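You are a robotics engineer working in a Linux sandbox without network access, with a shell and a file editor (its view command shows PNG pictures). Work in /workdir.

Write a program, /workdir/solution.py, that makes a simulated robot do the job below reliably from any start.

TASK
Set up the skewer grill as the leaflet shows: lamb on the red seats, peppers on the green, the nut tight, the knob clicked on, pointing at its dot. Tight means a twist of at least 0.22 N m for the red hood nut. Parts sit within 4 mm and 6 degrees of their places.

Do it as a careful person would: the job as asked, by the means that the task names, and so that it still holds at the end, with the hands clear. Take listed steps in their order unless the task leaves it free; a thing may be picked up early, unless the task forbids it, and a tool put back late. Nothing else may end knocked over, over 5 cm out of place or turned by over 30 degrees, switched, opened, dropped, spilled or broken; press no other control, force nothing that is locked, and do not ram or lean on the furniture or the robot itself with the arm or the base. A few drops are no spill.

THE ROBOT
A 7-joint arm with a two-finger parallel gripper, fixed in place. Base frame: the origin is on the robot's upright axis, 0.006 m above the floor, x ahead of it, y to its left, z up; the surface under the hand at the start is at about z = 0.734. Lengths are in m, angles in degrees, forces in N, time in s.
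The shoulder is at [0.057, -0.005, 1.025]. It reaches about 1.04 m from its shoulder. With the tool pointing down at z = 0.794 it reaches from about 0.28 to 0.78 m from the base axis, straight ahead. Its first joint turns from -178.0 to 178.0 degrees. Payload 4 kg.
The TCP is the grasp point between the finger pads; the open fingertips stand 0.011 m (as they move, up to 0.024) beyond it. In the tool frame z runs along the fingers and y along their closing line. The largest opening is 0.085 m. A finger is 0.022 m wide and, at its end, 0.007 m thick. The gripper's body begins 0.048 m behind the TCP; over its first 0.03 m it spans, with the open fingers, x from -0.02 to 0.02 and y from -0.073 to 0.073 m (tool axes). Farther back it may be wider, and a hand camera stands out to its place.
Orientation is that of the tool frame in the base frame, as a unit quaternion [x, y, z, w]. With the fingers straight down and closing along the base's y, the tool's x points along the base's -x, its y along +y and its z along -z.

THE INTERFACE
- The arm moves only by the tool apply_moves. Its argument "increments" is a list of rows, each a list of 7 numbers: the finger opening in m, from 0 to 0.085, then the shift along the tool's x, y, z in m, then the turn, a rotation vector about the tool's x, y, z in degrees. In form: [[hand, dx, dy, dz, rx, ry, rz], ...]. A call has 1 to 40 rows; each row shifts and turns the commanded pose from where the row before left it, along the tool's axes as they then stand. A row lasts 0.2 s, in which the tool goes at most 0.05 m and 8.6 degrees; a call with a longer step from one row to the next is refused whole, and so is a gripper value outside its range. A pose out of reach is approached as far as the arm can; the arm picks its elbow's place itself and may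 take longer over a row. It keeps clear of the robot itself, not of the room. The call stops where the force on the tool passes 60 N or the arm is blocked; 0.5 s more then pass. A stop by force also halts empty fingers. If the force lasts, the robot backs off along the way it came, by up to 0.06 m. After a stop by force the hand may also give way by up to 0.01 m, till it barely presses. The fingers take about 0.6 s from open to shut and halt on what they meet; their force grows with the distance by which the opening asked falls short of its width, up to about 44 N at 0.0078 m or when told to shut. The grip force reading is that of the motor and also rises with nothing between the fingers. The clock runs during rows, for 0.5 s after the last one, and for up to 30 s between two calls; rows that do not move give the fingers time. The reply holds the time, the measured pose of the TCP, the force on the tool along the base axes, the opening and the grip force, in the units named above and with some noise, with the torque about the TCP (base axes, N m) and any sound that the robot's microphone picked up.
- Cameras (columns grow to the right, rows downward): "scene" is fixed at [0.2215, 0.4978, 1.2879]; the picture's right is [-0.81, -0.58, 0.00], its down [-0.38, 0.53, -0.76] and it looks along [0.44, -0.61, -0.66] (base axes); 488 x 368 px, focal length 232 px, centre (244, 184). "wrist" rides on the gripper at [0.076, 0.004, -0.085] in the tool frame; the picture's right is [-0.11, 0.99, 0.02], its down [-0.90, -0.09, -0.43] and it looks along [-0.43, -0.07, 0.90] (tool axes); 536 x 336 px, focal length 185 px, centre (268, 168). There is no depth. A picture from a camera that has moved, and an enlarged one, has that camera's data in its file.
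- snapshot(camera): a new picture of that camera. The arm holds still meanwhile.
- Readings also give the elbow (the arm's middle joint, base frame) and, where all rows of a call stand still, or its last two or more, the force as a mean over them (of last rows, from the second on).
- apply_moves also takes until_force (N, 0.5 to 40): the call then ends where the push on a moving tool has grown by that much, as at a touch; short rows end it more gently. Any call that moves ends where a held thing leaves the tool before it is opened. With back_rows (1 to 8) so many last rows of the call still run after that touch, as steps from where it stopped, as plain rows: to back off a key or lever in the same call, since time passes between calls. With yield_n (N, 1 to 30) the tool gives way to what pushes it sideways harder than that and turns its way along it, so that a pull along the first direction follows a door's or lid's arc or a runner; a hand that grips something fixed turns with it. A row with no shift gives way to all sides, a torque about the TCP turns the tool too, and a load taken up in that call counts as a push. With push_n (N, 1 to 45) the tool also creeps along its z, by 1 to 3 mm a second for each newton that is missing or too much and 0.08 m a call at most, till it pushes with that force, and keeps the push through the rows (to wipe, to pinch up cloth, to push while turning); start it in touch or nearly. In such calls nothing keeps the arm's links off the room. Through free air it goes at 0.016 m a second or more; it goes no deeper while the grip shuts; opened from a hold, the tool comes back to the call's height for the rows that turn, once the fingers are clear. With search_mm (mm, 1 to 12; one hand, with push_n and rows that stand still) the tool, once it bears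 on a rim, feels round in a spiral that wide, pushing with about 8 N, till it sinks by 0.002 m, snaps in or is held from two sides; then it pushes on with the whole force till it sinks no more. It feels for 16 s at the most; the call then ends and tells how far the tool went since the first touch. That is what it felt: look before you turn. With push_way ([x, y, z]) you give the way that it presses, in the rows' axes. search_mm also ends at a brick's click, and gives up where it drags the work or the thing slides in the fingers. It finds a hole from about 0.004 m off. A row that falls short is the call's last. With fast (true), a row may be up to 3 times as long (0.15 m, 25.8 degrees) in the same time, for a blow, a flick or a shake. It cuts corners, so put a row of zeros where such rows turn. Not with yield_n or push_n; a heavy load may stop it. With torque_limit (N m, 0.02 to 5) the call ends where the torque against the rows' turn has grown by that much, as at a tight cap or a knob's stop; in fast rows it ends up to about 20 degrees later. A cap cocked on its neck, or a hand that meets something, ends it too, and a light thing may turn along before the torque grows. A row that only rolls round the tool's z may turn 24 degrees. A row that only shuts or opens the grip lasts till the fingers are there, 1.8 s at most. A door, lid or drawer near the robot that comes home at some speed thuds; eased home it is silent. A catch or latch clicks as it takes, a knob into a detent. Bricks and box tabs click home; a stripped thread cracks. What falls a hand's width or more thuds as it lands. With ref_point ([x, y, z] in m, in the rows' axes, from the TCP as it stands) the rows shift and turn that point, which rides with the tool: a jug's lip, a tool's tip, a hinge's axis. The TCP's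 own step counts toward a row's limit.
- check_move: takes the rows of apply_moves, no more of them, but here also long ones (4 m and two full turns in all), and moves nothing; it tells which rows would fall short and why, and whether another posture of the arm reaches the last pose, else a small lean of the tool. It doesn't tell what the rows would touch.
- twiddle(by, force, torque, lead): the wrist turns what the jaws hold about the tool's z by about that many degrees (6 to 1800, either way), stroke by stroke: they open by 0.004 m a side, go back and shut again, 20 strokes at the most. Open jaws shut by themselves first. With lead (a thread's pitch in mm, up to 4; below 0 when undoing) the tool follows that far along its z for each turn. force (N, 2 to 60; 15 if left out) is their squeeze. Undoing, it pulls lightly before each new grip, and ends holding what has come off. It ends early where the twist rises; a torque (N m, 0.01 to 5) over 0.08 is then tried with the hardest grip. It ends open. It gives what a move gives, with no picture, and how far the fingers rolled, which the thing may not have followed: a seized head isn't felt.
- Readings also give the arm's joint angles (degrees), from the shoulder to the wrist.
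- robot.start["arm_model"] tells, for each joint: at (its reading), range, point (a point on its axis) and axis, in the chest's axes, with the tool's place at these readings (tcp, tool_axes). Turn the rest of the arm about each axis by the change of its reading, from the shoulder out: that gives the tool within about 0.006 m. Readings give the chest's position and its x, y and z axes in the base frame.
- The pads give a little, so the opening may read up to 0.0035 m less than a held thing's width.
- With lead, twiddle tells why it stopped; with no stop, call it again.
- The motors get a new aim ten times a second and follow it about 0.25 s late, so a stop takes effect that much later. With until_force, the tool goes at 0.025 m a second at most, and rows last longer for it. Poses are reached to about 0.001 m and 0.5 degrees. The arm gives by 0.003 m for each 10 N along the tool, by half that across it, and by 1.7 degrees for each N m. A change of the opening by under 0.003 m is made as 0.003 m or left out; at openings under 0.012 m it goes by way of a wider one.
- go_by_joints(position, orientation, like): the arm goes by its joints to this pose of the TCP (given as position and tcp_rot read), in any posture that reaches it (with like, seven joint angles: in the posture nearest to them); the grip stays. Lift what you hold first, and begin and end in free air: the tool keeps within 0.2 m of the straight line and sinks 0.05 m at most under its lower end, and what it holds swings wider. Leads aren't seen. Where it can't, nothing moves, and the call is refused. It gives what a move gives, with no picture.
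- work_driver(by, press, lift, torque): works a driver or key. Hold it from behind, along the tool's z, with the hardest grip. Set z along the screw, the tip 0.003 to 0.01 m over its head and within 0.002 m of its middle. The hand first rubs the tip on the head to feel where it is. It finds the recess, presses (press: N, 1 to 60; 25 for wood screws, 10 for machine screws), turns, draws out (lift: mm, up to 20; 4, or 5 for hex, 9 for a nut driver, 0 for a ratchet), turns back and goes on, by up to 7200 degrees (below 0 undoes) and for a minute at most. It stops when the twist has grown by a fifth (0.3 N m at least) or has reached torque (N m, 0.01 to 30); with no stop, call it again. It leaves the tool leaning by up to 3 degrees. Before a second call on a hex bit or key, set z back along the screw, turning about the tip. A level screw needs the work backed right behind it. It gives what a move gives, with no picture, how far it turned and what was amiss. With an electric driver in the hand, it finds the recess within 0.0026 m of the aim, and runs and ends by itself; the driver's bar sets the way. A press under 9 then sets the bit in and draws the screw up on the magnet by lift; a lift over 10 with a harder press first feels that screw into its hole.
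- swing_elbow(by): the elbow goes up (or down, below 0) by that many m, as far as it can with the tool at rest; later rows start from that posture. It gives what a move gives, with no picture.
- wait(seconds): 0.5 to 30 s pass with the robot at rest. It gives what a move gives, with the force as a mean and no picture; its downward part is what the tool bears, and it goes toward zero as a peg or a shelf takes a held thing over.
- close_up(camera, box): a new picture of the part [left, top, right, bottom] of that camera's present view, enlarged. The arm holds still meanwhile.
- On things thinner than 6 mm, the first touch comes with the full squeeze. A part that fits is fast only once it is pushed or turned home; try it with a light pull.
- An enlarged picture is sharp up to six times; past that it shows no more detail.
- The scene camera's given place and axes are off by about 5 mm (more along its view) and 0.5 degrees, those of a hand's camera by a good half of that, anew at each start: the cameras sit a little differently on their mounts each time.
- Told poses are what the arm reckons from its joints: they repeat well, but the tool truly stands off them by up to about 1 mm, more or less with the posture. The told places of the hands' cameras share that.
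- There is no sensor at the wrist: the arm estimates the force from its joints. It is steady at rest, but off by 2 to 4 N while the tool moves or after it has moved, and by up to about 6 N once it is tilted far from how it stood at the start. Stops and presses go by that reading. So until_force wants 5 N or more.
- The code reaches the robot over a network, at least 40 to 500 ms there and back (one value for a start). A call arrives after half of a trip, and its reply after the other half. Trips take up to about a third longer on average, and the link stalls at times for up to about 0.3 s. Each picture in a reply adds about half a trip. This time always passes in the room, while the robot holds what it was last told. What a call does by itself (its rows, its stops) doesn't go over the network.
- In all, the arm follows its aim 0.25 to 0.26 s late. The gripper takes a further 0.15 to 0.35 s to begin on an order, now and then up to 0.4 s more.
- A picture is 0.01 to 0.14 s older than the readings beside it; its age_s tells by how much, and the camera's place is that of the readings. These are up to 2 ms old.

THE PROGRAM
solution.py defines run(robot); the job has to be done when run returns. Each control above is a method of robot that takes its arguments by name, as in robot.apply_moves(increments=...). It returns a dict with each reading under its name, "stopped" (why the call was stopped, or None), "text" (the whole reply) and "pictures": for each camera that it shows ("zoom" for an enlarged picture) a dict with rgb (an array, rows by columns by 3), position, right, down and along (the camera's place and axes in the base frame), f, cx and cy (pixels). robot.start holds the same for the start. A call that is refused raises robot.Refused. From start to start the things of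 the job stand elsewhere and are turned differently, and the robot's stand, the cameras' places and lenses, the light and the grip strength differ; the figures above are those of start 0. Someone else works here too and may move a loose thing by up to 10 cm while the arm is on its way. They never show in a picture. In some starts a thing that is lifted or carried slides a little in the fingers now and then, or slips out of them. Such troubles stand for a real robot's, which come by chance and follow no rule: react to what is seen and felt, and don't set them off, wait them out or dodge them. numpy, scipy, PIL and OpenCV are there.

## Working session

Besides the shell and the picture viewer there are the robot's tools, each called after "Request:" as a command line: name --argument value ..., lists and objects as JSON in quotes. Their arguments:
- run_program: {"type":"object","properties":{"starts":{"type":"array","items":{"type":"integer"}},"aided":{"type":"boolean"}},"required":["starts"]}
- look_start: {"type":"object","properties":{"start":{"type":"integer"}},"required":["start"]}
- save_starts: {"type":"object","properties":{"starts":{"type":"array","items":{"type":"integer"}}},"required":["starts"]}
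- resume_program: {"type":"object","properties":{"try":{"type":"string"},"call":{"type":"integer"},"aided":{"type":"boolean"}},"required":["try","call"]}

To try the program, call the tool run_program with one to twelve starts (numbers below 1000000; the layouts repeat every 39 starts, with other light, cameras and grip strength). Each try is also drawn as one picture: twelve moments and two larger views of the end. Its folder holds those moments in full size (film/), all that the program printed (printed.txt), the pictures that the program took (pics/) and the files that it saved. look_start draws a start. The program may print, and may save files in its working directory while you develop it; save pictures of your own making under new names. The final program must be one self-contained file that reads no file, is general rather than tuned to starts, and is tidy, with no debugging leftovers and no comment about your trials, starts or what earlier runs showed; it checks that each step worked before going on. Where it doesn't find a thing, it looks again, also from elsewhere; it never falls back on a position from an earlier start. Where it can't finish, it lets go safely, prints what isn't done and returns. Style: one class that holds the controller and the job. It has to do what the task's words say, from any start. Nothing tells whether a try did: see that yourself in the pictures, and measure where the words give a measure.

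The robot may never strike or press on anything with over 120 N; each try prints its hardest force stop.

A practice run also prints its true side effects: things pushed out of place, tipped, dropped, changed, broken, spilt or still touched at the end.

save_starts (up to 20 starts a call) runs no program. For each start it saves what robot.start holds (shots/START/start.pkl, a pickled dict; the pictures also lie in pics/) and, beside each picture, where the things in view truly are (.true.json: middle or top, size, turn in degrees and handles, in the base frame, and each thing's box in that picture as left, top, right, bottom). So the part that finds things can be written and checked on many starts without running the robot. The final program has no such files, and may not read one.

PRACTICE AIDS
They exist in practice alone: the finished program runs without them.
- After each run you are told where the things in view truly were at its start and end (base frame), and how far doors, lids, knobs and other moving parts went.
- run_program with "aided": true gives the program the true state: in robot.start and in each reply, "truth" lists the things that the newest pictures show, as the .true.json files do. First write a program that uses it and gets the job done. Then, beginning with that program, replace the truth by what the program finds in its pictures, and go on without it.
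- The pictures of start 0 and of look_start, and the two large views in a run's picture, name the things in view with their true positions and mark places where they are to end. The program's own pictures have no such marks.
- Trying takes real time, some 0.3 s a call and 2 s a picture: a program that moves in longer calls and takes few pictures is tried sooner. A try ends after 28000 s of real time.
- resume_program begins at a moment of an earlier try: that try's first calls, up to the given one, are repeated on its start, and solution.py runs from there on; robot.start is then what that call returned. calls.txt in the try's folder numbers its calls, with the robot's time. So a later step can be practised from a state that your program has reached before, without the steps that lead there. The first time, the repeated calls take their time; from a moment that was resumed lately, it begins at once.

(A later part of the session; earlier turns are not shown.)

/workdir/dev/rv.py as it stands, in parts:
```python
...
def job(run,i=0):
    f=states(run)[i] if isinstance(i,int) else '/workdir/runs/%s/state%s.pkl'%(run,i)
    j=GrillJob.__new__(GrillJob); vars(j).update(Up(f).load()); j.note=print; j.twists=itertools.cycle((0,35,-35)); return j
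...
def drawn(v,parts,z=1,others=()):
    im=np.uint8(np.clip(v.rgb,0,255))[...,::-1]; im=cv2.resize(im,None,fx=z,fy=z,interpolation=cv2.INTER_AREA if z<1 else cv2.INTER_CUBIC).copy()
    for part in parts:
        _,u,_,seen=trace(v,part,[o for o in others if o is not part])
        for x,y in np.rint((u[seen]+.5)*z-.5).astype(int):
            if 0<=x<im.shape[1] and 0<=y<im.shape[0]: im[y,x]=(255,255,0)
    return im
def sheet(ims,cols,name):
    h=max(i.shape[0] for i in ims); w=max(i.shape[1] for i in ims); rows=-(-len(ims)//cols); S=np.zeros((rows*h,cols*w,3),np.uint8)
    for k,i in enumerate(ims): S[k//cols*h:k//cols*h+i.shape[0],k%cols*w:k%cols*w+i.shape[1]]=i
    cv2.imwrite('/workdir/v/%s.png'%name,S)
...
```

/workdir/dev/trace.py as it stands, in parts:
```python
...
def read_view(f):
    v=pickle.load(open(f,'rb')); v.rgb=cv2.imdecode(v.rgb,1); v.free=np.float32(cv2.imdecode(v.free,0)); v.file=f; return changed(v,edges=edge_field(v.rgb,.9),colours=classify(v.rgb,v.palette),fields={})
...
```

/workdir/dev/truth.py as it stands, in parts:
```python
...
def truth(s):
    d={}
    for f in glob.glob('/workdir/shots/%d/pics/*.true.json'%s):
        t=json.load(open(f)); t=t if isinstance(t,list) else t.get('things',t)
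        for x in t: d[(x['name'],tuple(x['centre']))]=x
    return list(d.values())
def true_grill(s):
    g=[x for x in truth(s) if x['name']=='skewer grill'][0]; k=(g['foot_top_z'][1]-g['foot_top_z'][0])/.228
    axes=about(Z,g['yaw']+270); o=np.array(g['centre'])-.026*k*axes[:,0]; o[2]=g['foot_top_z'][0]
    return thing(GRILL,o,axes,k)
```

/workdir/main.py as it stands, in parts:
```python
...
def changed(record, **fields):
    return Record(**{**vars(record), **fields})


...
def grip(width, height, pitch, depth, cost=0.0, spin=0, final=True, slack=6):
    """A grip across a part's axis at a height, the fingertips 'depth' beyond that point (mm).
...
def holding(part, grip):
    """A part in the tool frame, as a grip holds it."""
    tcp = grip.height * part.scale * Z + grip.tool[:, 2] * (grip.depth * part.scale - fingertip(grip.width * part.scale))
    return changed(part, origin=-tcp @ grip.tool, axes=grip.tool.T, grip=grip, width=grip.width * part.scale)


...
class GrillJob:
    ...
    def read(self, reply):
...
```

```bash
cd /workdir; cat src/65_plan.py src/70_job.py
```

```text
    # ------------------------------------------------------------ planning

    def crowding(self, gap, stops, axes, but=None):
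        """For each path of the hand, the cost of coming near things; infinite where it would hit one."""
        solids = self.solids(but)
        floors, others = ([solid for solid in solids if wide == (not solid.round and solid.half[:2].min() > 0.1)]
                          for wide in (True, False))
        way = np.concatenate([np.linspace(a, b, int(norm(b - a).max() / 0.03) + 2)[1:]
                              for a, b in itertools.pairwise(stops)] + [stops[:1]])
        poses = way.reshape(-1, 3), np.tile(axes, (len(way), 1, 1))
        costs = 0
        for balls, group, least, ample in ((finger_balls(gap), floors, -2, 2), (finger_balls(gap), others, -4, 7),
                                           (self.body, solids, 3, 22)):
            gaps = clearance(balls, *poses, group, ample * MM).reshape(len(way), -1).min(0) / MM
            costs = costs + np.where(gaps > least, 14 * ramp(gaps, ample, least) ** 3, np.inf)
        return costs

    def plan_pick(self, part, grip, place=None):
        """The best way to take a loose part with a grip: stand-off, grip and lifted place."""
        hold, poses = holding(part, grip), [part]
        if part.kind is GUARD:
            poses.append(placed(GUARD, middle_of(part), part.axes @ about(X, 180), part.scale))
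        spins = about(Z, turns(24 if part.kind.round else 1))
        axes = np.concatenate([pose.axes @ about(Z, azimuth_of(pose.axes[2]) * part.kind.round) @ spins @ hold.axes.T
                               for pose in poses])
        positions = np.repeat([pose.origin for pose in poses], len(spins), 0) - axes @ hold.origin
        positions, axes = positions[axes[:, 2, 2] < -0.15], axes[axes[:, 2, 2] < -0.15]
        if not len(axes):
            return NO_PLAN
        up = part.axes[:, 2] if part.axes[2, 2] > 0.97 else Z
        stops = np.array([positions - 0.065 * axes[..., 2], positions, positions + 0.055 * up])
        costs = self.crowding(hold.width + 2 * FINGER_ROOM, stops, axes, place or part) + 3 * np.abs(axes[:, 2, 1]) + grip.cost
        return changed(self.best_posture(stops, axes, costs + self.ill_omen(positions, axes)), part=part, hold=hold)

    def ill_omen(self, positions, axes):
        """The cost of tool poses for being like ones that have failed."""
        return sum(5 * (norm(positions - position) < 0.02) * (axes[..., 1] @ tried[:, 1]) ** 8
                   * (axes[..., 2] @ tried[:, 2]) ** 8 for position, tried in self.failures)

    def plan_put(self, hold, target, rise, but=None):
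        """The best way to set a held part down as the target stands: hover, release and stand-off."""
        axes = target.axes @ about(Z, turns(24 if target.kind.round else 1)) @ hold.axes.T
        positions = target.origin - axes @ hold.origin
        stops = np.array([positions + rise * Z, positions, positions - 0.055 * axes[..., 2]])
        costs = self.crowding(hold.width + 8 * MM, stops, axes, but)
        return self.best_posture(stops, axes, costs + self.ill_omen(positions, axes))

    def plan_fit(self, hold, place):
        return self.plan_put(hold, self.target(place), (hold.kind.entry * hold.scale + 20) * MM)

    def free_spots(self, room):
        """Handy places on the table or the board that have this much room about them."""
        spots = in_room(self.table, np.column_stack(grid(np.arange(-0.36, 0, 0.03), np.arange(-0.48, 0.5, 0.03), 0)))
        plate = solids_of(self.fixed[1])[0]
        inside = np.min(plate.half[:2] - np.abs((spots - plate.centre) @ plate.axes[:, :2]), 1)
        spots = np.vstack([(spots + np.outer(inside > 0, 2 * plate.half[2] * Z))[np.abs(inside) > room / 2]] + self.flats)
        gaps = np.min([distance_to(solid, spots + 0.02 * Z) for solid in self.solids()
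                       if solid.round or solid.half[:2].min() < 0.1], 0)
        merits = (np.minimum(gaps, room) * 10 - np.abs(norm(spots[:, :2]) - 0.58) - 0.5 * norm(spots - self.position)
                  + 0.1 * (np.arange(len(spots))[::-1] < len(self.flats)))
        return spots[distinct(merits, spots, 0.08, 10)]

    def prospects(self, part):
        """For each grip, the cost of fitting a part so held to its farthest open place, or else of regripping it."""
        place = max((place for place in self.places if place.kind is part.kind),
                    key=lambda place: norm(self.target(place).origin) - place.done)
        options = []
        for grip in part.kind.grips:
            cost = self.plan_fit(holding(part, grip), place).cost if grip.final else np.inf
            options.append(Record(grip=grip, cost=cost, place=place) if np.isfinite(cost)
                           else Record(grip=grip, cost=REGRIP * (1 + self.setbacks), place=None))
        return place, options

    def best_pick(self, options, bound=np.inf):
        """Of several options (a part, a grip and the cost of what follows), the cheapest with its pick."""
        best = NO_PLAN
        for option in sorted(options, key=lambda option: option.cost + option.grip.cost):
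            if option.cost + option.grip.cost + 0.5 < min(best.cost, bound):
                pick = self.plan_pick(option.part, option.grip)
                best = cheapest([best, changed(pick, cost=option.cost + pick.cost, place=option.place)])
        return best

    def plan_park(self):
        """The best way to lay the held part down so that it can then be gripped better."""
        held, kind, best = self.held, self.held.kind, NO_PLAN
        options = [option for option in self.prospects(held)[1] if option.place]
        enough = 5 + min([option.cost + option.grip.cost for option in options], default=REGRIP)
        rests = [(round(lean / 90) * 90, height) for lean, height, _, _ in kind.rests if not 0 < lean < 60]
        for (lean, height), spot in itertools.product(rests, self.free_spots(0.04 + 1.4 * kind.size)):
            for heading in (0, 40, -40, 80, -80, 130, -130, 180) if lean == 90 or not kind.round else (0,):
                axes = about(Z, azimuth_of(-spot) + heading) @ about(Y, lean)
                if lean == 90:
                    axes = axes @ about(Z, -azimuth_of(held.axes[2]))
                part = placed(kind, spot + height * held.scale * MM * Z, axes, held.scale)
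                if best.cost < enough + lean / 15 or any(clash(part, other) > 4 * MM for other in self.things()):
                    continue
                plan = self.plan_put(held, part, 0.05)
                cost = plan.cost + lean / 15
                if cost < best.cost:
                    pick = self.best_pick([changed(option, part=part) for option in options], best.cost - cost)
                    best = cheapest([best, changed(plan, cost=cost + min(pick.cost, enough + REGRIP), part=part)])
        return best

    def burden(self, part):
        """The cost of what a part would drag along when it is lifted."""
        depths = [max(clash(changed(part, origin=part.origin + rise * Z), other) for rise in (0.012, 0.025, 0.04))
                  for other in self.loose if other is not part]
        return np.maximum(np.array(depths) / MM - 2, 0).sum()

    def plan_step(self, places):
        """Which part to take next and how, and its place; None for that where it must be regripped first."""
        options = []
        for kind in {place.kind.name: place.kind for place in places}.values():
            parts = [(part, self.burden(part)) for part in self.loose if part.kind is kind]
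            if parts:
                place, prospects = self.prospects(parts[0][0])
                nearness = -20 * norm(self.target(place).origin[:2])
                options += [changed(option, part=part, cost=option.cost + nearness + burden)
                            for option, (part, burden) in itertools.product(prospects, parts)]
        return required(self.best_pick(options), f'no {places[0].kind.name} can be gripped')

    # ------------------------------------------------------------ taking and setting down

    def still_there(self, view, part):
        others = self.things(part)
        return (norm(middle_of(part) - self.position) > 0.16 or trace(view, part, others)[3].mean() < 0.6
                or edge_score([view], part, others) > 0.2)

    def sight_again(self, part):
        """A loose part as it is seen from close by, provided that nothing has moved there."""
        others, view = self.things(part), self.shoot(corners(middle_of(part), 0.1), 0.45)
        seen = refine(part.views + [view], part, others, leeway(part.kind, 1.5))
        score = edge_score([view], seen, others)
        self.note('pregrasp', seen.score, score, (middle_of(seen) - middle_of(part)) / MM)
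        if (score < max(0.3, refine([view], seen, others).score - 0.25)
                or not all(self.still_there(view, other) for other in self.loose if other is not part)):
            raise RuntimeError(f'things near the {part.kind.name} are not where they were')
        return seen

    def close_on(self, hold):
        """Shuts the fingers as hard as a part bears; tells whether they met it."""
        narrowest = hold.width - hold.grip.slack
        self.set_fingers(hold.width - hold.kind.squeeze)
        while self.reply['finger_force'] < 7 and self.opening > narrowest:
            self.set_fingers(self.opening - 3 * MM)
        return self.reply['finger_force'] >= 7 and narrowest < self.gap < hold.width + 2.5 * MM

    def take(self, plan):
        """Goes to a part, makes sure where it lies, grips and lifts it."""
        part, hold = plan.part, plan.hold
        self.travel(plan)
        self.set_fingers(hold.width + 2 * FINGER_ROOM)
        self.doubt = middle_of(part)
        seen = self.sight_again(part)
        turned = seen.axes @ part.axes.T
        position, axes = seen.origin + turned @ (plan.stops[1] - part.origin), turned @ plan.axes
        self.move(position - 0.045 * axes[:, 2], axes)
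        if not self.feel_to(position):
            self.move(self.position - MM * axes[:, 2], axes)
        if norm(self.position - position) > 8 * MM or not self.close_on(hold):
            self.failures.append((position, axes))
            self.set_fingers(hold.width + 2 * FINGER_ROOM)
            self.move(plan.stops[0])
            raise RuntimeError(f'the {part.kind.name} was not gripped')
        self.loose = [other for other in self.loose if other is not part]
        self.held = changed(hold, origin=hold.origin + (position - self.position) @ self.axes * (X + Z), gap=self.gap)
        lifted = self.aim[0] + plan.stops[2] - plan.stops[1]
        if not self.move(lifted, speed=0.025, until_force=12):
            self.move(position, speed=0.025, until_force=2 * TOUCH + 12)
            self.let_go()
            raise RuntimeError(f'the {part.kind.name} is caught')
        self.check_hold()

    def hand_view(self):
        """A picture of the held part, with the camera given in the tool frame."""
        self.settle()
        balls = hull_balls(carried(self.held, self.position, self.axes))
        view = self.shoot(np.vstack([corners(ball[:3], ball[3] + 0.014) for ball in balls]), 0.3)
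        return changed(view, eye=self.camera.eye, axes=self.camera.axes)

    def check_hold(self):
        """Looks how the held part sits in the fingers."""
        view, before = self.hand_view(), self.held
        self.held = sight_hold(view, before)
        self.note('hold', self.held.score, (self.held.origin - before.origin) / MM, rotation_vector(self.held.axes @ before.axes.T))
        return view

    def check_point(self, hover):
        """Looks where a held skewer's point is, against a bare background near the hovering pose."""
        offsets = spread_over(np.zeros(3), 0.24, 0.04, (0, 0.05, 0.1))
        positions, axes = hover.stops[0] + offsets, np.tile(hover.axes, (len(offsets), 1, 1))
        point = self.held.origin
        beyond = ball_row(point, point + 0.35 * unit(point - self.camera.eye), 0.01)
        clutter = [solid for part in self.things() for solid in solids_of(part)]
        costs = 10 * norm(offsets) + 5 * ramp(clearance(beyond, positions, axes, clutter), 0.02, 0)
        costs[clearance(self.hand(), positions, axes, self.solids()) < 0.02] = np.inf
        self.travel(required(self.best_posture(positions[None], axes, costs), 'there is no room to look at the skewer'))
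        views, before = [self.check_hold()], self.held
        self.held = sight_point(views, before)
        if self.held.score < 0.55:
            self.move(self.aim[0] + 0.015 * Z)
            views.append(self.hand_view())
            self.held = sight_point(views, before)
        self.held = sight_point(views, sight_hold(views[-1], self.held))
        self.note('point', self.held.score, (self.held.origin - before.origin) @ before.axes / MM)
        if self.held.score < 0.25:
            raise RuntimeError("the skewer's point is out of sight")

    def let_go(self):
        """Opens the fingers and draws the hand back."""
        self.held = None
        self.doubt = self.position
        self.set_fingers(self.gap + 9 * MM)
        self.move(self.aim[0] - 0.055 * self.aim[1][:, 2], speed=0.06)
        self.settle()

    def park(self):
        """Lays the held part down on a free spot and looks how it came to rest."""
        plan = required(self.plan_park(), f'there is no room to lay the {self.held.kind.name} down')
        self.travel(plan)
        self.feel_to(plan.stops[1] - 2 * MM * Z, slow=0.025)
        self.let_go()
        self.search(middle_of(plan.part), 0.1)

    # ------------------------------------------------------------ fitting parts to the grill

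    def grill_near(self, point):
        """The grill as a picture from here shows it about a point, and that picture."""
        view = self.shoot(corners(point, 0.09), 0.5)
        grill, others = self.assembly()
        others += [carried(self.held, *self.tool_in(view))] if self.held else []
        if trace(view, grill, others)[3].sum() < 80:
            return self.grill, view
        seen = refine([view], grill, others, (1, 1, 0, 0, 0, 0.2))
        self.note('grill', seen.score, trace(view, grill, others)[3].sum(), (seen.origin - grill.origin) / MM)
        if seen.score < 0.25 or norm(seen.origin - grill.origin) > 4 * MM:
            raise RuntimeError('the grill is not where it was')
        return seen, view

    def height_over(self, target):
        return (carried(self.held, self.position, self.axes).origin - target.origin)[2]

    def line_up(self, place):
        """Brings the held part upright and right over its place, by sight; gives the tool's goal."""
        excuse = f'the {place.kind.name} cannot be fitted as it is held'
        if place.kind in SKEWERS:
            self.check_point(required(self.plan_fit(self.held, place), excuse))
        self.travel(required(self.plan_fit(self.held, place), excuse))
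        self.check_hold()
        target = self.target(place)
        target.origin = in_room(self.grill_near(target.origin)[0], place.origin)
        axes = swing(self.aim[1] @ self.held.axes[:, 2], Z) @ self.aim[1]
        if not place.kind.round:
            axes = target.axes @ self.held.axes.T
        rise = (place.kind.entry * target.scale + 6) * MM
        if not self.feel_to(target.origin + rise * Z - axes @ self.held.origin, axes):
            raise RuntimeError(f'the {place.kind.name} met something over its place')
        self.settle()
        return self.aim[0] + target.origin - carried(self.held, self.position, self.axes).origin, axes

    def press_down(self, force, **options):
        self.rows(np.zeros((6, 6)), push_n=force, push_way=(-self.axes[2]).tolist(), **options)

    def clicked(self):
        return 'snap' in self.sounds or 'click' in self.sounds

    def insert(self, place):
        """Lowers the held part into its place; tells whether it went home, and else lifts it again."""
        position, axes = self.line_up(place)
        target, above = self.target(place), self.aim[0]
        self.sounds = ''
        if self.feel_to(position + max(place.kind.entry * target.scale - 6, 0) * MM * Z, slow=0.02):
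            self.feel_to(position - 7 * MM * Z, slow=0.014)
        self.note('height', self.height_over(target) / MM)
        if self.height_over(target) > 5 * MM and place.kind not in SKEWERS:
            self.press_down(10, search_mm=4)
            self.feel_to(self.position - (self.height_over(target) + 7 * MM) * Z, axes)
            self.note('searched', self.height_over(target) / MM)
        home = abs(self.height_over(target)) < 5 * MM
        if home and place.kind is KNOB:
            for force in (14, 22, 32, 45):
                if not self.clicked():
                    self.press_down(force)
            home = place.fast = self.clicked()
        if not home:
            self.failures.append((position, axes))
            self.move(self.position * (X + Y) + (above[2] + 0.01) * Z, axes, 0.04)
        return home

    def confirm(self, place):
        """Lets go of a part and looks that it sits in its place."""
        self.let_go()
        place.done = True
        view = self.shoot(corners(middle_of(self.target(place)), 0.04 + place.kind.size), 0.4)
        ensure(self.sits(place, [view]), f'the {place.kind.name} does not seem to sit in its place')

    def tighten(self, place):
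        """Grips the nut on its stud from straight above and screws it down until it is tight."""
        plan = required(self.plan_pick(self.target(place), SCREWING_GRIP, place), 'the nut cannot be reached')
        self.travel(plan)
        self.set_fingers(plan.hold.width + 2 * FINGER_ROOM)
        self.doubt = plan.stops[1]
        ensure(self.sits(place, [self.shoot(corners(plan.stops[1], 0.05), 0.3)]), 'the nut is not on its stud')
        ensure(self.feel_to(plan.stops[1]), 'the fingers met something over the nut')
        rolled, stop = 0, None
        while not stop and rolled < 4000:
            reply = self.read(self.robot.twiddle(by=720, torque=0.42 if rolled < 2800 else 0.3, lead=THREAD_LEAD))
            rolled, stop = rolled + max(reply['fingers rolled'], 90), reply['stopped']
        self.note('rolled', rolled)
        self.aim = (self.position, self.axes)
        height = place.origin[2] / MM - rolled / 360 * THREAD_LEAD / self.grill.scale
        place.origin = (218 if height < 221 else height) * MM * Z
        self.confirm(place)
        place.fast = 'torque' in str(stop) and height < 221
        ensure(place.fast, 'the nut did not come tight')

    # ------------------------------------------------------------ the job

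    def open_places(self):
        return [place for place in self.places if not place.done or (place.kind in (NUT, KNOB) and not place.fast)]

    def next_step(self):
        return min([place.step for place in self.open_places()], default=np.inf)

    def step(self):
        """Fits one more part, in the leaflet's order, or brings one nearer to that."""
        places = [place for place in self.open_places() if place.step == self.next_step()]
        if places[0].done and places[0].kind is NUT:
            self.tighten(places[0])
            return
        plan = self.plan_step(places)
        self.note('PLAN', plan.part.kind.name, plan.part.origin, plan.cost, plan.place and plan.place.origin, plan.hold.axes[:, 2])
        self.take(plan)
        if not plan.place:
            self.park()
            return
        ensure(any(self.insert(plan.place) for _ in range(3)), f'the {plan.part.kind.name} did not go home')
        self.confirm(plan.place)
        if len(places) == 1 and plan.part.kind in SKEWERS:
            self.inspect()

    def recover(self):
        """Empties the hand and looks anew at what may have changed."""
        doubt = self.doubt
        if self.held:
            self.park()
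        self.inspect()
        if doubt is not None:
            self.search(doubt, 0.17)
        if any(self.missing(kind) > 0 for kind in PARTS):
            self.search_table()
        self.doubt = None

    def work(self):
        """Goes through the steps; after a mishap it takes stock and goes on, as long as that gets it further."""
        upset, least = False, np.inf
        while self.setbacks < 12 and (not self.places or self.open_places() or upset):
            try:
                self.save()
                if not self.places:
                    self.survey()
                    self.note(' '.join('%s:%.2f/%.0f'%(p.kind.name[:3],p.score,angle_between(p.axes[:,2],Z)) for p in self.things()), self.grill.scale)
                    upset = any(self.missing(kind) > 0 for kind in PARTS)
                elif upset:
                    self.recover()
                    upset = False
                else:
                    self.step()
            except (RuntimeError, self.robot.Refused) as mishap:
                print(f'Mishap: {mishap}.')
                self.note('MISHAP', mishap)
                upset = True
            left = len(self.open_places()) if self.places else np.inf
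            least, self.setbacks = (left, 0) if left < least else (least, self.setbacks + 1)

    def leave(self):
        """Sets down what the hand may still hold, and takes the hand clear of everything."""
        try:
            if self.held:
                self.park()
            if self.grill:
                self.face(middle_of(self.grill), 0, 30, 0.5)
        except (RuntimeError, self.robot.Refused):
            if self.held:
                self.held = None
                self.feel_to(self.position * (X + Y) + self.grill.origin * Z)
                self.let_go()
            self.move(self.position + 0.1 * Z, until_force=2 * TOUCH)

    def run(self):
        self.work()
        self.leave()
        undone = [place.kind.name for place in self.open_places()] if self.places else ['everything']
        print('Not done: ' + ', '.join(undone) if undone else 'The grill is set up.')


def run(robot):
    GrillJob(robot).run()
```

```bash
cd /workdir; cat dev/go.py; cat dev/rv.py; cat lg; ls runs/021_start9 | grep -v -E '^(view|fit|state)' ; ls runs/021_start9/film
```

```text
def run(robot):
    j,L=start_job(robot,STATE)
    try: j.run()
    except BaseException: traceback.print_exc(file=L)
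    j.save(); j.note('END',[p.kind.name for p in j.open_places()],'cpu %.0f'%time.process_time(),'mem',__import__('resource').getrusage(0).ru_maxrss//1024)
    try:
        if j.places and not j.open_places():
            for az in (-90,0,90): j.look(corners(in_room(j.grill,.11*Z),.19),.45,az,62,.38)
    except BaseException: traceback.print_exc(file=L)
    L.close()
# helpers to look at the views/states of a run
import sys; sys.path.insert(0,'/workdir')
exec(open('/workdir/main.py').read()); exec(open('/workdir/dev/trace.py').read())
import glob
def states(run): return sorted(glob.glob('/workdir/runs/%s/state*.pkl'%run))
def job(run,i=0):
    f=states(run)[i] if isinstance(i,int) else '/workdir/runs/%s/state%s.pkl'%(run,i)
    j=GrillJob.__new__(GrillJob); vars(j).update(Up(f).load()); j.note=print; j.twists=itertools.cycle((0,35,-35)); return j
def views(run,j=None,n=None):
    vs=[read_view(f) for f in sorted(glob.glob('/workdir/runs/%s/view*.pkl'%run))[:n]]
    return [corrected(v,j.errors) for v in vs] if j else vs
def drawn(v,parts,z=1,others=()):
    im=np.uint8(np.clip(v.rgb,0,255))[...,::-1]; im=cv2.resize(im,None,fx=z,fy=z,interpolation=cv2.INTER_AREA if z<1 else cv2.INTER_CUBIC).copy()
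    for part in parts:
        _,u,_,seen=trace(v,part,[o for o in others if o is not part])
        for x,y in np.rint((u[seen]+.5)*z-.5).astype(int):
            if 0<=x<im.shape[1] and 0<=y<im.shape[0]: im[y,x]=(255,255,0)
    return im
def sheet(ims,cols,name):
    h=max(i.shape[0] for i in ims); w=max(i.shape[1] for i in ims); rows=-(-len(ims)//cols); S=np.zeros((rows*h,cols*w,3),np.uint8)
    for k,i in enumerate(ims): S[k//cols*h:k//cols*h+i.shape[0],k%cols*w:k%cols*w+i.shape[1]]=i
    cv2.imwrite('/workdir/v/%s.png'%name,S)
def save(j,f): Pk(open(f,'wb')).dump({k:v for k,v in vars(j).items() if k not in('robot','twists','note')})
def redetect(run):
    j=job(run); vs=views(run,j,7); j.loose=[]; t=time.time(); j.detect(vs[1:],in_room(j.table,(-0.23,0,0)),0.62)
    print(run,'%.0fs'%(time.time()-t),' '.join('%s:%.2f/%.0f'%(p.kind.name[:3],p.score,angle_between(p.axes[:,2],Z)) for p in j.loose)); return j,vs
def fits(run,ns,name='a',cols=3,h=420):
    ims=[]
    for n in ns:
        fs=sorted(glob.glob('/workdir/runs/%s/fit%04d_*.pkl'%(run,n))); vs,p0,others,a,k,p=Up(fs[-1]).load(); v=vs[-1]
        im=drawn(v,[p],min(h/v.rgb.shape[0],536/v.rgb.shape[1]),others); cv2.putText(im,str(n),(4,16),0,.5,(0,255,255)); ims.append(im)
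    sheet(ims,cols,name)
#!/usr/bin/env python3
# compact log: ./lg RUN... (anomalies only) or ./lg -a FROM TO RUN
import sys,re
a=sys.argv[1:]; rng=None
if a[0]=='-a': rng=int(a[1]),int(a[2]); a=a[3:]
for r in a:
    out=[]; n=0; last=''; seq=''; ref=0
    def flush():
        global seq
        if seq: out.append('  ok:'+seq); seq=''
    for l in open('/workdir/runs/%s/log.txt'%r):
        m=re.match(r'(\d+/\d+) #(\d+) (.*)',l)
        if m: last=m[1]; n=int(m[2]); l='#%d %s'%(n,m[3])
        l=re.sub(r' +',' ',l.strip()).replace('[ ','[').replace(' ]',']').replace('array','').replace(' skewer','')
        if re.match(r'[~^ ]*$|Traceback',l) or 'state saved' in l: continue
        if rng:
            if rng[0]<=n<=rng[1]: out.append(l[:210])
            continue
        w=l.split(); v=[float(x) for x in re.findall(r'-?\d+\.\d*(?:e-?\d+)?',l)]; k=w[1] if len(w)>1 else ''
        if w[0]=='REFUSED': ref+=1; continue
        l=re.sub(r"(, )?'stops so far': '[^']*'(, )?",'',l); l=l.replace('; the commanded pose is now the measured one','').replace('it sank and bears again, or is held from two sides','sank').replace('the tool went since the first touch','went').replace('apply_moves ','').replace("'stopped': 'stopped in ","'")
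        if '{}' in l or "{'stopped': 'touch'}" in l: continue
        if k=='found' and v[3]>.48: seq+=' +'+w[2][0]; continue
        if w[0]=='call' and ("{'stopped': 'touch'}" in l or ('twiddle' in l and ('stopped' not in l or 'torque asked' in l)) or "'snap'" in l): continue
        if k=='PLAN': seq+=' %s%s@%d'%(w[2][:3],'*'*('None' in l),n); continue
        if k=='pregrasp' and v[1]>.38 and max(map(abs,v[2:]))<2.5: continue
        if k=='hold' and v[0]>.45 and max(map(abs,v[1:4]))<4.5 and max(map(abs,v[4:]))<3: continue
        if k=='point' and v[0]>.5 and max(map(abs,v[1:]))<14: continue
        if k=='grill' and v[0]>.35 and max(map(abs,v[1:]))<1.8: continue
        if k=='height' and abs(v[0])<3.2: continue
        if k=='sits' and ((v[0]>.45 and sum(x*x for x in v[1:4])<8 and v[4]<4.8) or v[0]<.27): continue
        if k=='inspect' and v[0]>.42 and max(map(abs,v[1:]))<1.5: continue
        if k=='rolled': seq+=' r%.0f'%v[0]; continue
        if k.startswith('gri:'): l='#%d %d parts '%(n,len(w)-5)+' '.join(x for x in w[1:-1] if float(x[4:8])<.5)
        flush(); out.append(l[:190])
    flush(); print('==',r,last,'refused',ref)
    if len(out)>45: out=out[:30]+['...']+out[-14:]
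    print('\n'.join(out))
calls.txt
film
film.png
log.txt
pics
printed.txt
solution.py
texts.txt
00_0s.png
01_42s.png
02_95s.png
03_183s.png
04_253s.png
05_349s.png
06_484s.png
07_669s.png
08_915s.png
09_1078s.png
10_1303s.png
11_1532s.png
```

```bash
cd /workdir; cat > dev/ends.py <<'E'
# final verification views of runs: python dev/ends.py RUN...
import sys
exec(open('/workdir/dev/rv.py').read())
ims=[]
for r in sys.argv[1:]:
    fs=sorted(glob.glob('/workdir/runs/%s/view*.pkl'%r))[-3:]
    for f in fs:
        v=read_view(f); z=min(330/v.rgb.shape[0],480/v.rgb.shape[1]); im=drawn(v,[],z); cv2.putText(im,r,(4,16),0,.5,(0,255,255)); ims.append(im)
sheet(ims,3,'ends')
E
python dev/ends.py 021_start9 021_start17 021_start8 021_start35; cat dev/trace.py
```

```text
# ---- development tail: logging, pictures and state
import pickle,time,traceback,os
np.set_printoptions(precision=3,suppress=True,linewidth=220,legacy='1.25')
def crop(v,parts,p,size=.1,px=200,others=()):
    z=px/(size*pixels_per_metre(v,p)); u=project(v,p)[0]; M=np.array([[z,0,px/2-z*u[0]],[0,z,px/2-z*u[1]]])
    im=cv2.warpAffine(np.float32(v.rgb),M,(px,px),flags=cv2.INTER_CUBIC); im=np.uint8(np.clip(im*min(2.5,235/(np.percentile(im,98)+1)),0,255))[...,::-1].copy()
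    for part in parts:
        _,u,_,seen=trace(v,part,[o for o in others if o is not part])
        for x,y in np.rint(u[seen]*z+M[:,2]).astype(int):
            if 0<=x<px and 0<=y<px: im[y,x]=(255,255,0)
    return im
KINDS={k.name:k for k in (GRILL,TABLE,LEAFLET,BOARD,CUP,GUARD,HOOD,LAMB,PEPPER,NUT,KNOB)}
class Pk(pickle.Pickler):
    def persistent_id(s,o):
        if type(o) is Record:
            if KINDS.get(getattr(o,'name',0)) is o: return ('kind',o.name)
            if hasattr(o,'file'): return ('view',o.file,o.eye,o.axes,o.middle,o.free.shape)
def read_view(f):
    v=pickle.load(open(f,'rb')); v.rgb=cv2.imdecode(v.rgb,1); v.free=np.float32(cv2.imdecode(v.free,0)); v.file=f; return changed(v,edges=edge_field(v.rgb,.9),colours=classify(v.rgb,v.palette),fields={})
class Up(pickle.Unpickler):
    def __init__(s,f): super().__init__(open(f,'rb')); s.dir=os.path.dirname(f); s.c={}
    def persistent_load(s,i):
        if i[0]=='kind': return KINDS[i[1]]
        f=os.path.join(s.dir,i[1])
        if f not in s.c: s.c[f]=read_view(f)
        v=changed(s.c[f],eye=i[2],axes=i[3])
        if len(i)>4 and i[5]!=v.free.shape:
            x,y=np.rint(v.middle-i[4]).astype(int); h,w=i[5]
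            v=changed(v,middle=i[4],fields={},**{n:getattr(v,n)[y:y+h,x:x+w].copy() for n in('rgb','edges','colours','free')})
        return v
class Spy:
    def __init__(s,robot,L): s.r=robot; s.n=0; s.L=L; s.start=robot.start; s.Refused=robot.Refused; s.T=open('texts.txt','w')
    def __getattr__(s,name):
        def f(**kw):
            s.n+=1
            try: r=getattr(s.r,name)(**kw)
            except s.Refused as e: s.n-=1; print('   REFUSED',s.n,name,e,kw.get('like') and np.round(kw['like']),file=s.L,flush=True); raise
            extra={k:v for k,v in r.items() if k not in('time_s','position','tcp_rot','force','torque','finger_gap','finger_force','joint angles','elbow','chest position','chest axes','text','pictures','truth') and v is not None and 'mean' not in k and 'allow' not in k and not k.startswith('stopped ')}
            if 'as much as was asked' in str(extra.get('stopped')): extra['stopped']='touch'
            if name!='close_up':
                print('#',s.n,name,{k:(v if k!='increments' else (len(v),np.round(v[0],4).tolist())) for k,v in kw.items() if k not in('like','orientation')},'\n',r['text'],file=s.T,flush=True)
                if extra: print('   call',s.n,name,extra,'F',r.get('force'),file=s.L,flush=True)
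            return r
        return f
def start_job(robot,state=None):
    L=open('log.txt','w'); t0=time.time(); spy=Spy(robot,L); J=GrillJob; G=globals(); last={}
    def note(s,*a): print('%.0f/%.0f #%d'%(time.time()-t0,s.reply['time_s'],spy.n),*[round(x,2) if isinstance(x,float) else x.round(1) if isinstance(x,np.ndarray) and np.abs(x).max()>1 else x for x in a],file=L,flush=True)
    def save(s): Pk(open('state%04d.pkl'%spy.n,'wb')).dump({k:v for k,v in vars(s).items() if k not in('robot','twists')}); s.note('state saved')
    J.note=note; J.save=save; shoot=J.shoot; ref=refine
    def shoot2(s,*a):
        v=shoot(s,*a); f='view%04d.pkl'%spy.n
        w=Record(**{k:x for k,x in vars(v).items() if k not in('tones','edges','fields','colours')}); w.palette=s.palette
        w.rgb=cv2.imencode('.png',np.uint8(np.clip(v.rgb+.5,0,255)))[1]; w.free=cv2.imencode('.png',np.uint8(v.free))[1]
        pickle.dump(w,open(f,'wb')); v.file=f; last['v']=v; last['i']=0; return v
    def refine2(views,part,others=(),*a,**k):
        p=ref(views,part,others,*a,**k)
        if views and views[-1] is last.get('v') and last['i']<6:
            Pk(open('fit%04d_%d.pkl'%(spy.n,last['i']),'wb')).dump((views,changed(part,views=0),[changed(o,views=0) for o in others],a,k,changed(p,views=0))); last['i']+=1
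        return p
    J.shoot=shoot2; G['refine']=refine2
    if state:
        j=J.__new__(J); vars(j).update(Up(state).load()); j.robot=spy; j.twists=itertools.cycle((0,0,35,-35,-20)); spy.n=int(state[-8:-4])
        for p in j.places:
            vars(p).setdefault('fast',False)
        vars(j).setdefault('failures',[]); vars(j).setdefault('doubt',None); vars(j).setdefault('sounds',''); j.setbacks=0; j.arm.limits[1,0]=-6
    else: j=J(spy)
    return j,L
```

View /workdir/v/ends.png

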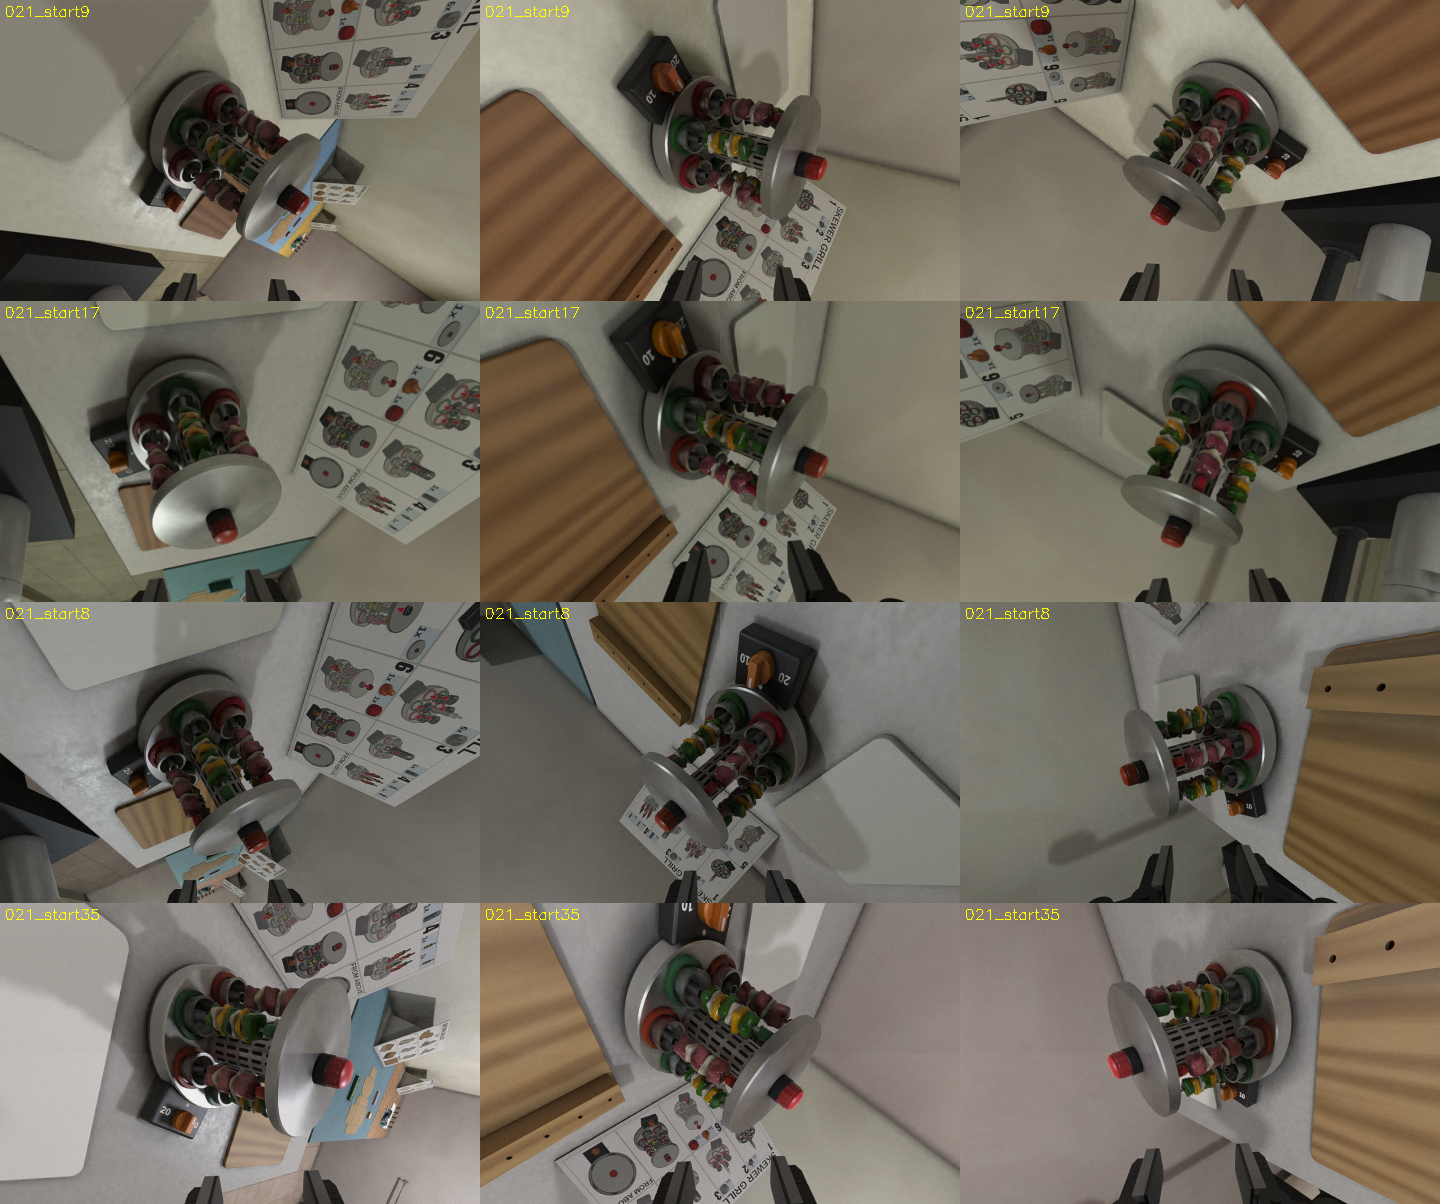

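```bash
cd /workdir; ./lg -a 270 300 021_start20 | cut -c1-170; ./lg -a 205 225 021_start9 | cut -c1-170; ls runs/021_start20/state* | xargs -n1 basename | tr '\n' ' '
```

```text
== 021_start20 2098/1406 refused 0
#274 pregrasp 0.64 0.6 [0.022 -0.02 0.138]
#281 hold 0.78 [-7.8 0.3 -22.3] [0.2 45.1 -0.3]
#281 MISHAP the cup cannot be fitted as it is held
call 287 apply_moves {'stopped': 'touch'} F [-2.4, -0.9, 1.2]
== 021_start9 1842/1499 refused 0
#206 pregrasp 0.5 0.6 [-0.102 -0.058 0.254]
#213 hold 0.53 [-1. 0.1 1.] [0.117 -0.633 -0.067]
#217 hold 0.82 [-9.1 -0.1 -20.5] [-0.2 36.7 0.2]
#218 grill 0.43 845 [0.916 -0.864 0.]
call 219 apply_moves {'stopped': 'touch'} F [-0.2, 0.6, -1.0]
#219 MISHAP the cup met something over its place
call 225 apply_moves {'stopped': 'touch'} F [1.0, -1.9, -0.3]
state0000.pkl state0084.pkl state0095.pkl state0138.pkl state0164.pkl state0189.pkl state0215.pkl state0241.pkl state0268.pkl state0281.pkl state0351.pkl state0364.pkl state0469.pkl state0476.pkl state0518.pkl state0522.pkl state0566.pkl state0571.pkl state0614.pkl state0620.pkl state0702.pkl 
```

```bash
cd /workdir; cat > /tmp/a.py <<'E'
exec(open('/workdir/dev/rv.py').read())
ims=[]
for run,st,ns in (('021_start20','0281',[274,281]),('021_start9','0219',[206,213,217])):
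    j=job(run,st)
    print(j.held.grip.height,j.held.grip.depth,j.held.origin,j.held.axes[:,2], holding(j.held,j.held.grip).axes[:,2], j.held.gap, j.held.width)
    for n in ns:
        v=read_view('/workdir/runs/%s/view%04d.pkl'%(run,n)); v=changed(v,eye=j.camera.eye,axes=j.camera.axes)
        ims.append(drawn(v,[j.held] if n in (281,217) else [holding(j.held,j.held.grip)] if n==213 else [],min(420/v.rgb.shape[0],500/v.rgb.shape[1])))
sheet(ims,3,'a')
E
python /tmp/a.py
```

```text
0.023 0.009237604307034013 [0.003 0.    0.01 ] [-0.966  0.006 -0.258] [-0.5    0.    -0.866] 0.043 0.043627363352728245
0.023 0.009237604307034013 [ 0.001 -0.     0.013] [-0.914 -0.002 -0.406] [-0.5    0.    -0.866] 0.0452 0.045295812920223055
```

View /workdir/v/a.png

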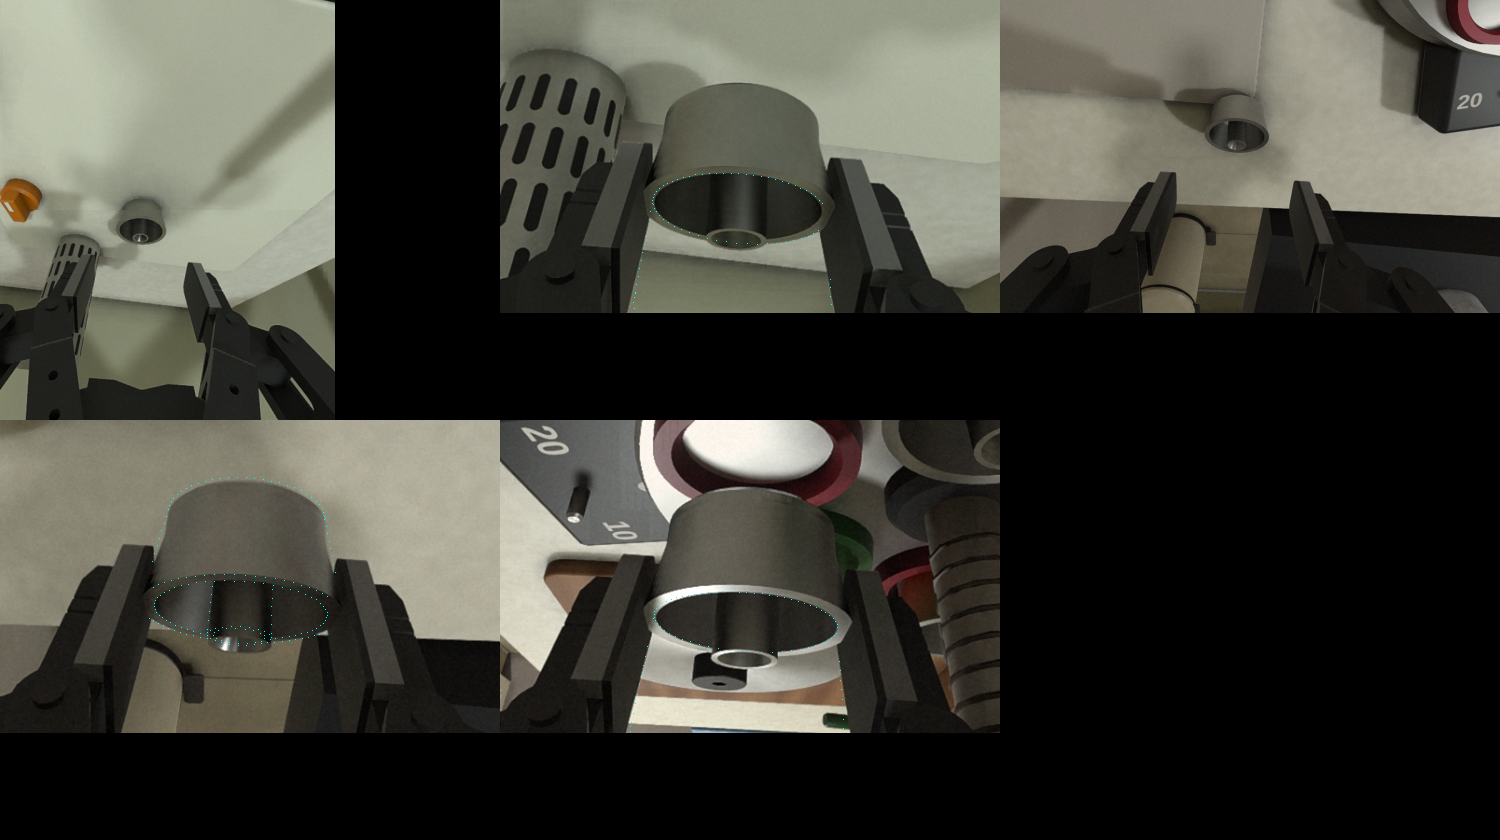

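```bash
cd /workdir; cat dev/truth.py | head -30; cat > /tmp/a.py <<'E'
exec(open('/workdir/dev/rv.py').read()); exec(open('/workdir/dev/truth.py').read())
for s in range(39):
    try: T=truth(s)
    except Exception as e: print(s,e); continue
    if s==0: print(T if isinstance(T,dict) and 0 else [ (k) for k in T][:30])
    break
E
python /tmp/a.py | cut -c1-1500
```

```text
import json
def truth(s):
    d={}
    for f in glob.glob('/workdir/shots/%d/pics/*.true.json'%s):
        t=json.load(open(f)); t=t if isinstance(t,list) else t.get('things',t)
        for x in t: d[(x['name'],tuple(x['centre']))]=x
    return list(d.values())
def true_grill(s):
    g=[x for x in truth(s) if x['name']=='skewer grill'][0]; k=(g['foot_top_z'][1]-g['foot_top_z'][0])/.228
    axes=about(Z,g['yaw']+270); o=np.array(g['centre'])-.026*k*axes[:,0]; o[2]=g['foot_top_z'][0]
    return thing(GRILL,o,axes,k)
[{'name': 'skewer grill', 'centre': [0.521, 0.03, 0.852], 'size': [0.203, 0.257, 0.236], 'yaw': -107.0, 'tilt': 0, 'foot_top_z': [0.734, 0.97], 'box': [216, 134, 290, 232]}, {'name': 'drip cup', 'centre': [0.497, 0.352, 0.759], 'size': [0.048, 0.048, 0.032], 'yaw': 123.0, 'tilt': 0, 'foot_top_z': [0.743, 0.775], 'box': [171, 265, 192, 288]}, {'name': 'drip cup', 'centre': [0.457, 0.277, 0.756], 'size': [0.048, 0.048, 0.032], 'yaw': -84.0, 'tilt': 26, 'foot_top_z': [0.73, 0.783], 'box': [207, 252, 227, 273]}, {'name': 'drip cup', 'centre': [0.51, 0.171, 0.759], 'size': [0.048, 0.048, 0.032], 'yaw': 109.0, 'tilt': 0, 'foot_top_z': [0.743, 0.775], 'box': [218, 217, 235, 234]}, {'name': 'drip cup', 'centre': [0.638, 0.31, 0.759], 'size': [0.048, 0.048, 0.032], 'yaw': -11.0, 'tilt': 0, 'foot_top_z': [0.743, 0.775], 'box': [148, 227, 167, 245]}, {'name': 'drip cup', 'centre': [0.572, 0.265, 0.759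], 'size': [0.048, 0.048, 0.032], 'yaw': -74.0, 'tilt': 0, 'foot_top_z': [0.743, 0.775], 'box': [178, 228, 196, 246]}, {'name': 'drip cup', 'centre': [0.571, 0.164, 0.759], 'size': [0.048, 0.048, 0.032], 'yaw': 69.0, 'tilt': 0, 'foot_top_z': [0.743, 0.775], 'box': [204, 206, 221, 223]}, {'name': 'lamb skewer', 'centre': [0.622, -0.175, 0.822], 'size': [0.036, 0.036, 0.156], 'yaw': -106.0, 'tilt': 2, 'foot_top_z': [0.743, 0.9], 'box': [257, 123, 266, 154]}, {'name': 'pepper skewer', 'centre': [0.584, -0.312, 0.822], 'size': [0.036, 0.036, 0.156], 'yaw': -133.0, 'tilt': 2, 'foot_top_z': [0.74
```

```bash
cd /workdir; cat > /tmp/a.py <<'E'
exec(open('/workdir/dev/rv.py').read()); exec(open('/workdir/dev/truth.py').read())
for s in range(39):
    T=truth(s); k=true_grill(s).scale; d={}
    for x in T: d.setdefault(x['name'],np.array(x['size'])/k*1000)
    if s==0: print(list(d))
    print(s,'%.3f'%k,' '.join('%s %s'%(n[:4],np.round(d[n]).astype(int).tolist()) for n in ('drip cup','lamb skewer') if n in d),end=' | ' if s%2==0 else '\n')
E
python /tmp/a.py | cut -c1-300
```

```text
['skewer grill', 'drip cup', 'lamb skewer', 'pepper skewer', 'heater guard', 'grill hood', 'red hood nut']
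0 1.035 drip [46, 46, 31] lamb [35, 35, 151] | 1 0.974 drip [46, 46, 31] lamb [35, 34, 151]
2 0.947 drip [46, 46, 31] lamb [35, 35, 150] | 3 1.035 drip [46, 46, 31] lamb [35, 35, 151]
4 0.956 drip [46, 46, 31] lamb [35, 35, 150] | 5 0.939 drip [46, 46, 31] lamb [35, 34, 150]
6 1.035 drip [45, 45, 31] lamb [35, 34, 150] | 7 0.939 drip [46, 46, 31] lamb [35, 34, 150]
8 1.022 drip [46, 46, 31] lamb [35, 34, 150] | 9 0.991 drip [46, 46, 31] lamb [35, 34, 149]
10 0.930 drip [46, 46, 31] lamb [35, 34, 149] | 11 0.952 drip [46, 46, 32] lamb [35, 35, 150]
12 0.965 drip [46, 46, 31] lamb [35, 34, 150] | 13 1.022 drip [46, 46, 31] lamb [35, 34, 150]
14 0.974 drip [46, 46, 31] lamb [35, 34, 150] | 15 1.018 drip [46, 46, 30] lamb [35, 34, 149]
16 1.004 drip [46, 46, 31] lamb [35, 34, 150] | 17 1.026 drip [46, 46, 31] lamb [35, 34, 150]
18 1.000 drip [46, 46, 31] lamb [35, 34, 150] | 19 1.000 drip [46, 46, 31] lamb [35, 34, 150]
20 0.947 drip [46, 46, 31] lamb [35, 35, 150] | 21 0.947 drip [46, 46, 31] lamb [35, 34, 150]
22 0.943 drip [46, 46, 31] lamb [35, 34, 151] | 23 1.066 drip [46, 46, 31] lamb [35, 34, 149]
24 1.026 drip [46, 46, 31] lamb [35, 34, 150] | 25 0.939 drip [46, 46, 31] lamb [35, 34, 150]
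26 0.952 drip [46, 46, 32] lamb [35, 35, 150] | 27 1.031 drip [46, 46, 31] lamb [35, 34, 149]
28 0.947 drip [46, 46, 31] lamb [35, 34, 150] | 29 1.000 drip [46, 46, 31] lamb [35, 34, 150]
30 0.982 drip [46, 46, 31] lamb [35, 35, 150] | 31 0.934 drip [46, 46, 31] lamb [35, 34, 151]
32 0.961 drip [46, 46, 31] lamb [35, 34, 150] | 33 1.048 drip [46, 46, 31] lamb [35, 34, 150]
34 1.075 drip [47, 47, 31] lamb [35, 34, 150] | 35 1.044 drip [46, 46, 31] lamb [35, 34, 150]
36 1.066 drip [46, 46, 31] lamb [35, 34, 150] | 37 1.066 drip [46, 46, 31] lamb [35, 34, 150]
38 0.987 drip [46, 46, 31] lamb [34, 34, 150] | 
```

```bash
cd /workdir; for r in 9 17 8 35 20; do echo $r $(grep -E 'PLAN cup|hold' runs/021_start$r/log.txt | awk '/PLAN/{if($4!="cup")exit} {print}' | head -22 | sed -E 's/^[0-9]+\/[0-9]+ //; s/PLAN cup.*\] \[([^]]*)\]$/P(\1)/; s/hold ([0-9.]+).*/h\1/' | tr '\n' ' ' | tr -s ' '); done
```

```text
9 #65 P(-0.309 0. -0.951) #78 h0.61 #83 h0.59 #92 P(-0.309 0. -0.951) #106 h0.63 #110 h0.56 #119 P(-0.309 0. -0.951) #132 h0.64 #136 h0.6 #145 P(-0.309 0. -0.951) #159 h0.66 #163 h0.56 #172 P( 0.309 0. -0.951) #183 h0.68 #188 h0.54 #198 P(-0.5 0. -0.866) #213 h0.53 #217 h0.82 #288 P(-0.309 0. -0.951) #300 h0.66 #304 h0.62 #326 h0.85
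17 #125 P(-0.309 0. -0.951) #139 h0.56 #143 h0.58 #155 P(-0.309 0. -0.951) #168 h0.61 #172 h0.57 #184 P(-0.309 0. -0.951) #197 h0.71 #200 h0.56 #209 P(-0.309 0. -0.951) #222 h0.57 #227 h0.53 #239 P(-0.309 0. -0.951) #253 h0.62 #257 h0.61 #266 P(-0.309 0. -0.951) #279 h0.61 #284 h0.53 #306 h0.63 #311 h0.82 #335 h0.7 #340 h0.76
8 #64 P(-0.309 0. -0.951) #75 h0.57 #78 h0.6 #88 P(-0.309 0. -0.951) #102 h0.58 #106 h0.56 #116 P(-0.309 0. -0.951) #130 h0.65 #134 h0.65 #144 P(-0.309 0. -0.951) #157 h0.65 #161 h0.5 #171 P(-0.309 0. -0.951) #184 h0.58 #188 h0.55 #197 P(-0.309 0. -0.951) #208 h0.59 #212 h0.58 #235 h0.69 #240 h0.85 #314 h0.76 #319 h0.75
35 #124 P(-0.309 0. -0.951) #138 h0.64 #143 h0.6 #153 P(-0.309 0. -0.951) #168 h0.61 #173 h0.54 #183 P(-0.309 0. -0.951) #198 h0.58 #202 h0.6 #211 P(-0.309 0. -0.951) #222 h0.63 #228 h0.55 #237 P(-0.309 0. -0.951) #251 h0.63 #254 h0.67 #263 P(-0.309 0. -0.951) #274 h0.62 #278 h0.57 #301 h0.7 #306 h0.78 #332 h0.78 #336 h0.77
20 #84 P(-0.309 0. -0.951) #138 P(-0.309 0. -0.951) #151 h0.76 #154 h0.72 #164 P(-0.309 0. -0.951) #177 h0.74 #180 h0.64 #189 P(-0.309 0. -0.951) #202 h0.74 #206 h0.63 #215 P(-0.309 0. -0.951) #228 h0.72 #231 h0.72 #241 P(-0.309 0. -0.951) #254 h0.7 #258 h0.51 #268 P(-0.5 0. -0.866) #281 h0.78 #351 P(-0.5 0. -0.866) #364 h0.76 #469 PLAN cup [0.254 0.158 0.774] 58.12 None [-1. 0. 0.] #518 PLAN cup [ 0.508 -0.021 0.798] 81.0 None [-0.707 0. -0.707]
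```

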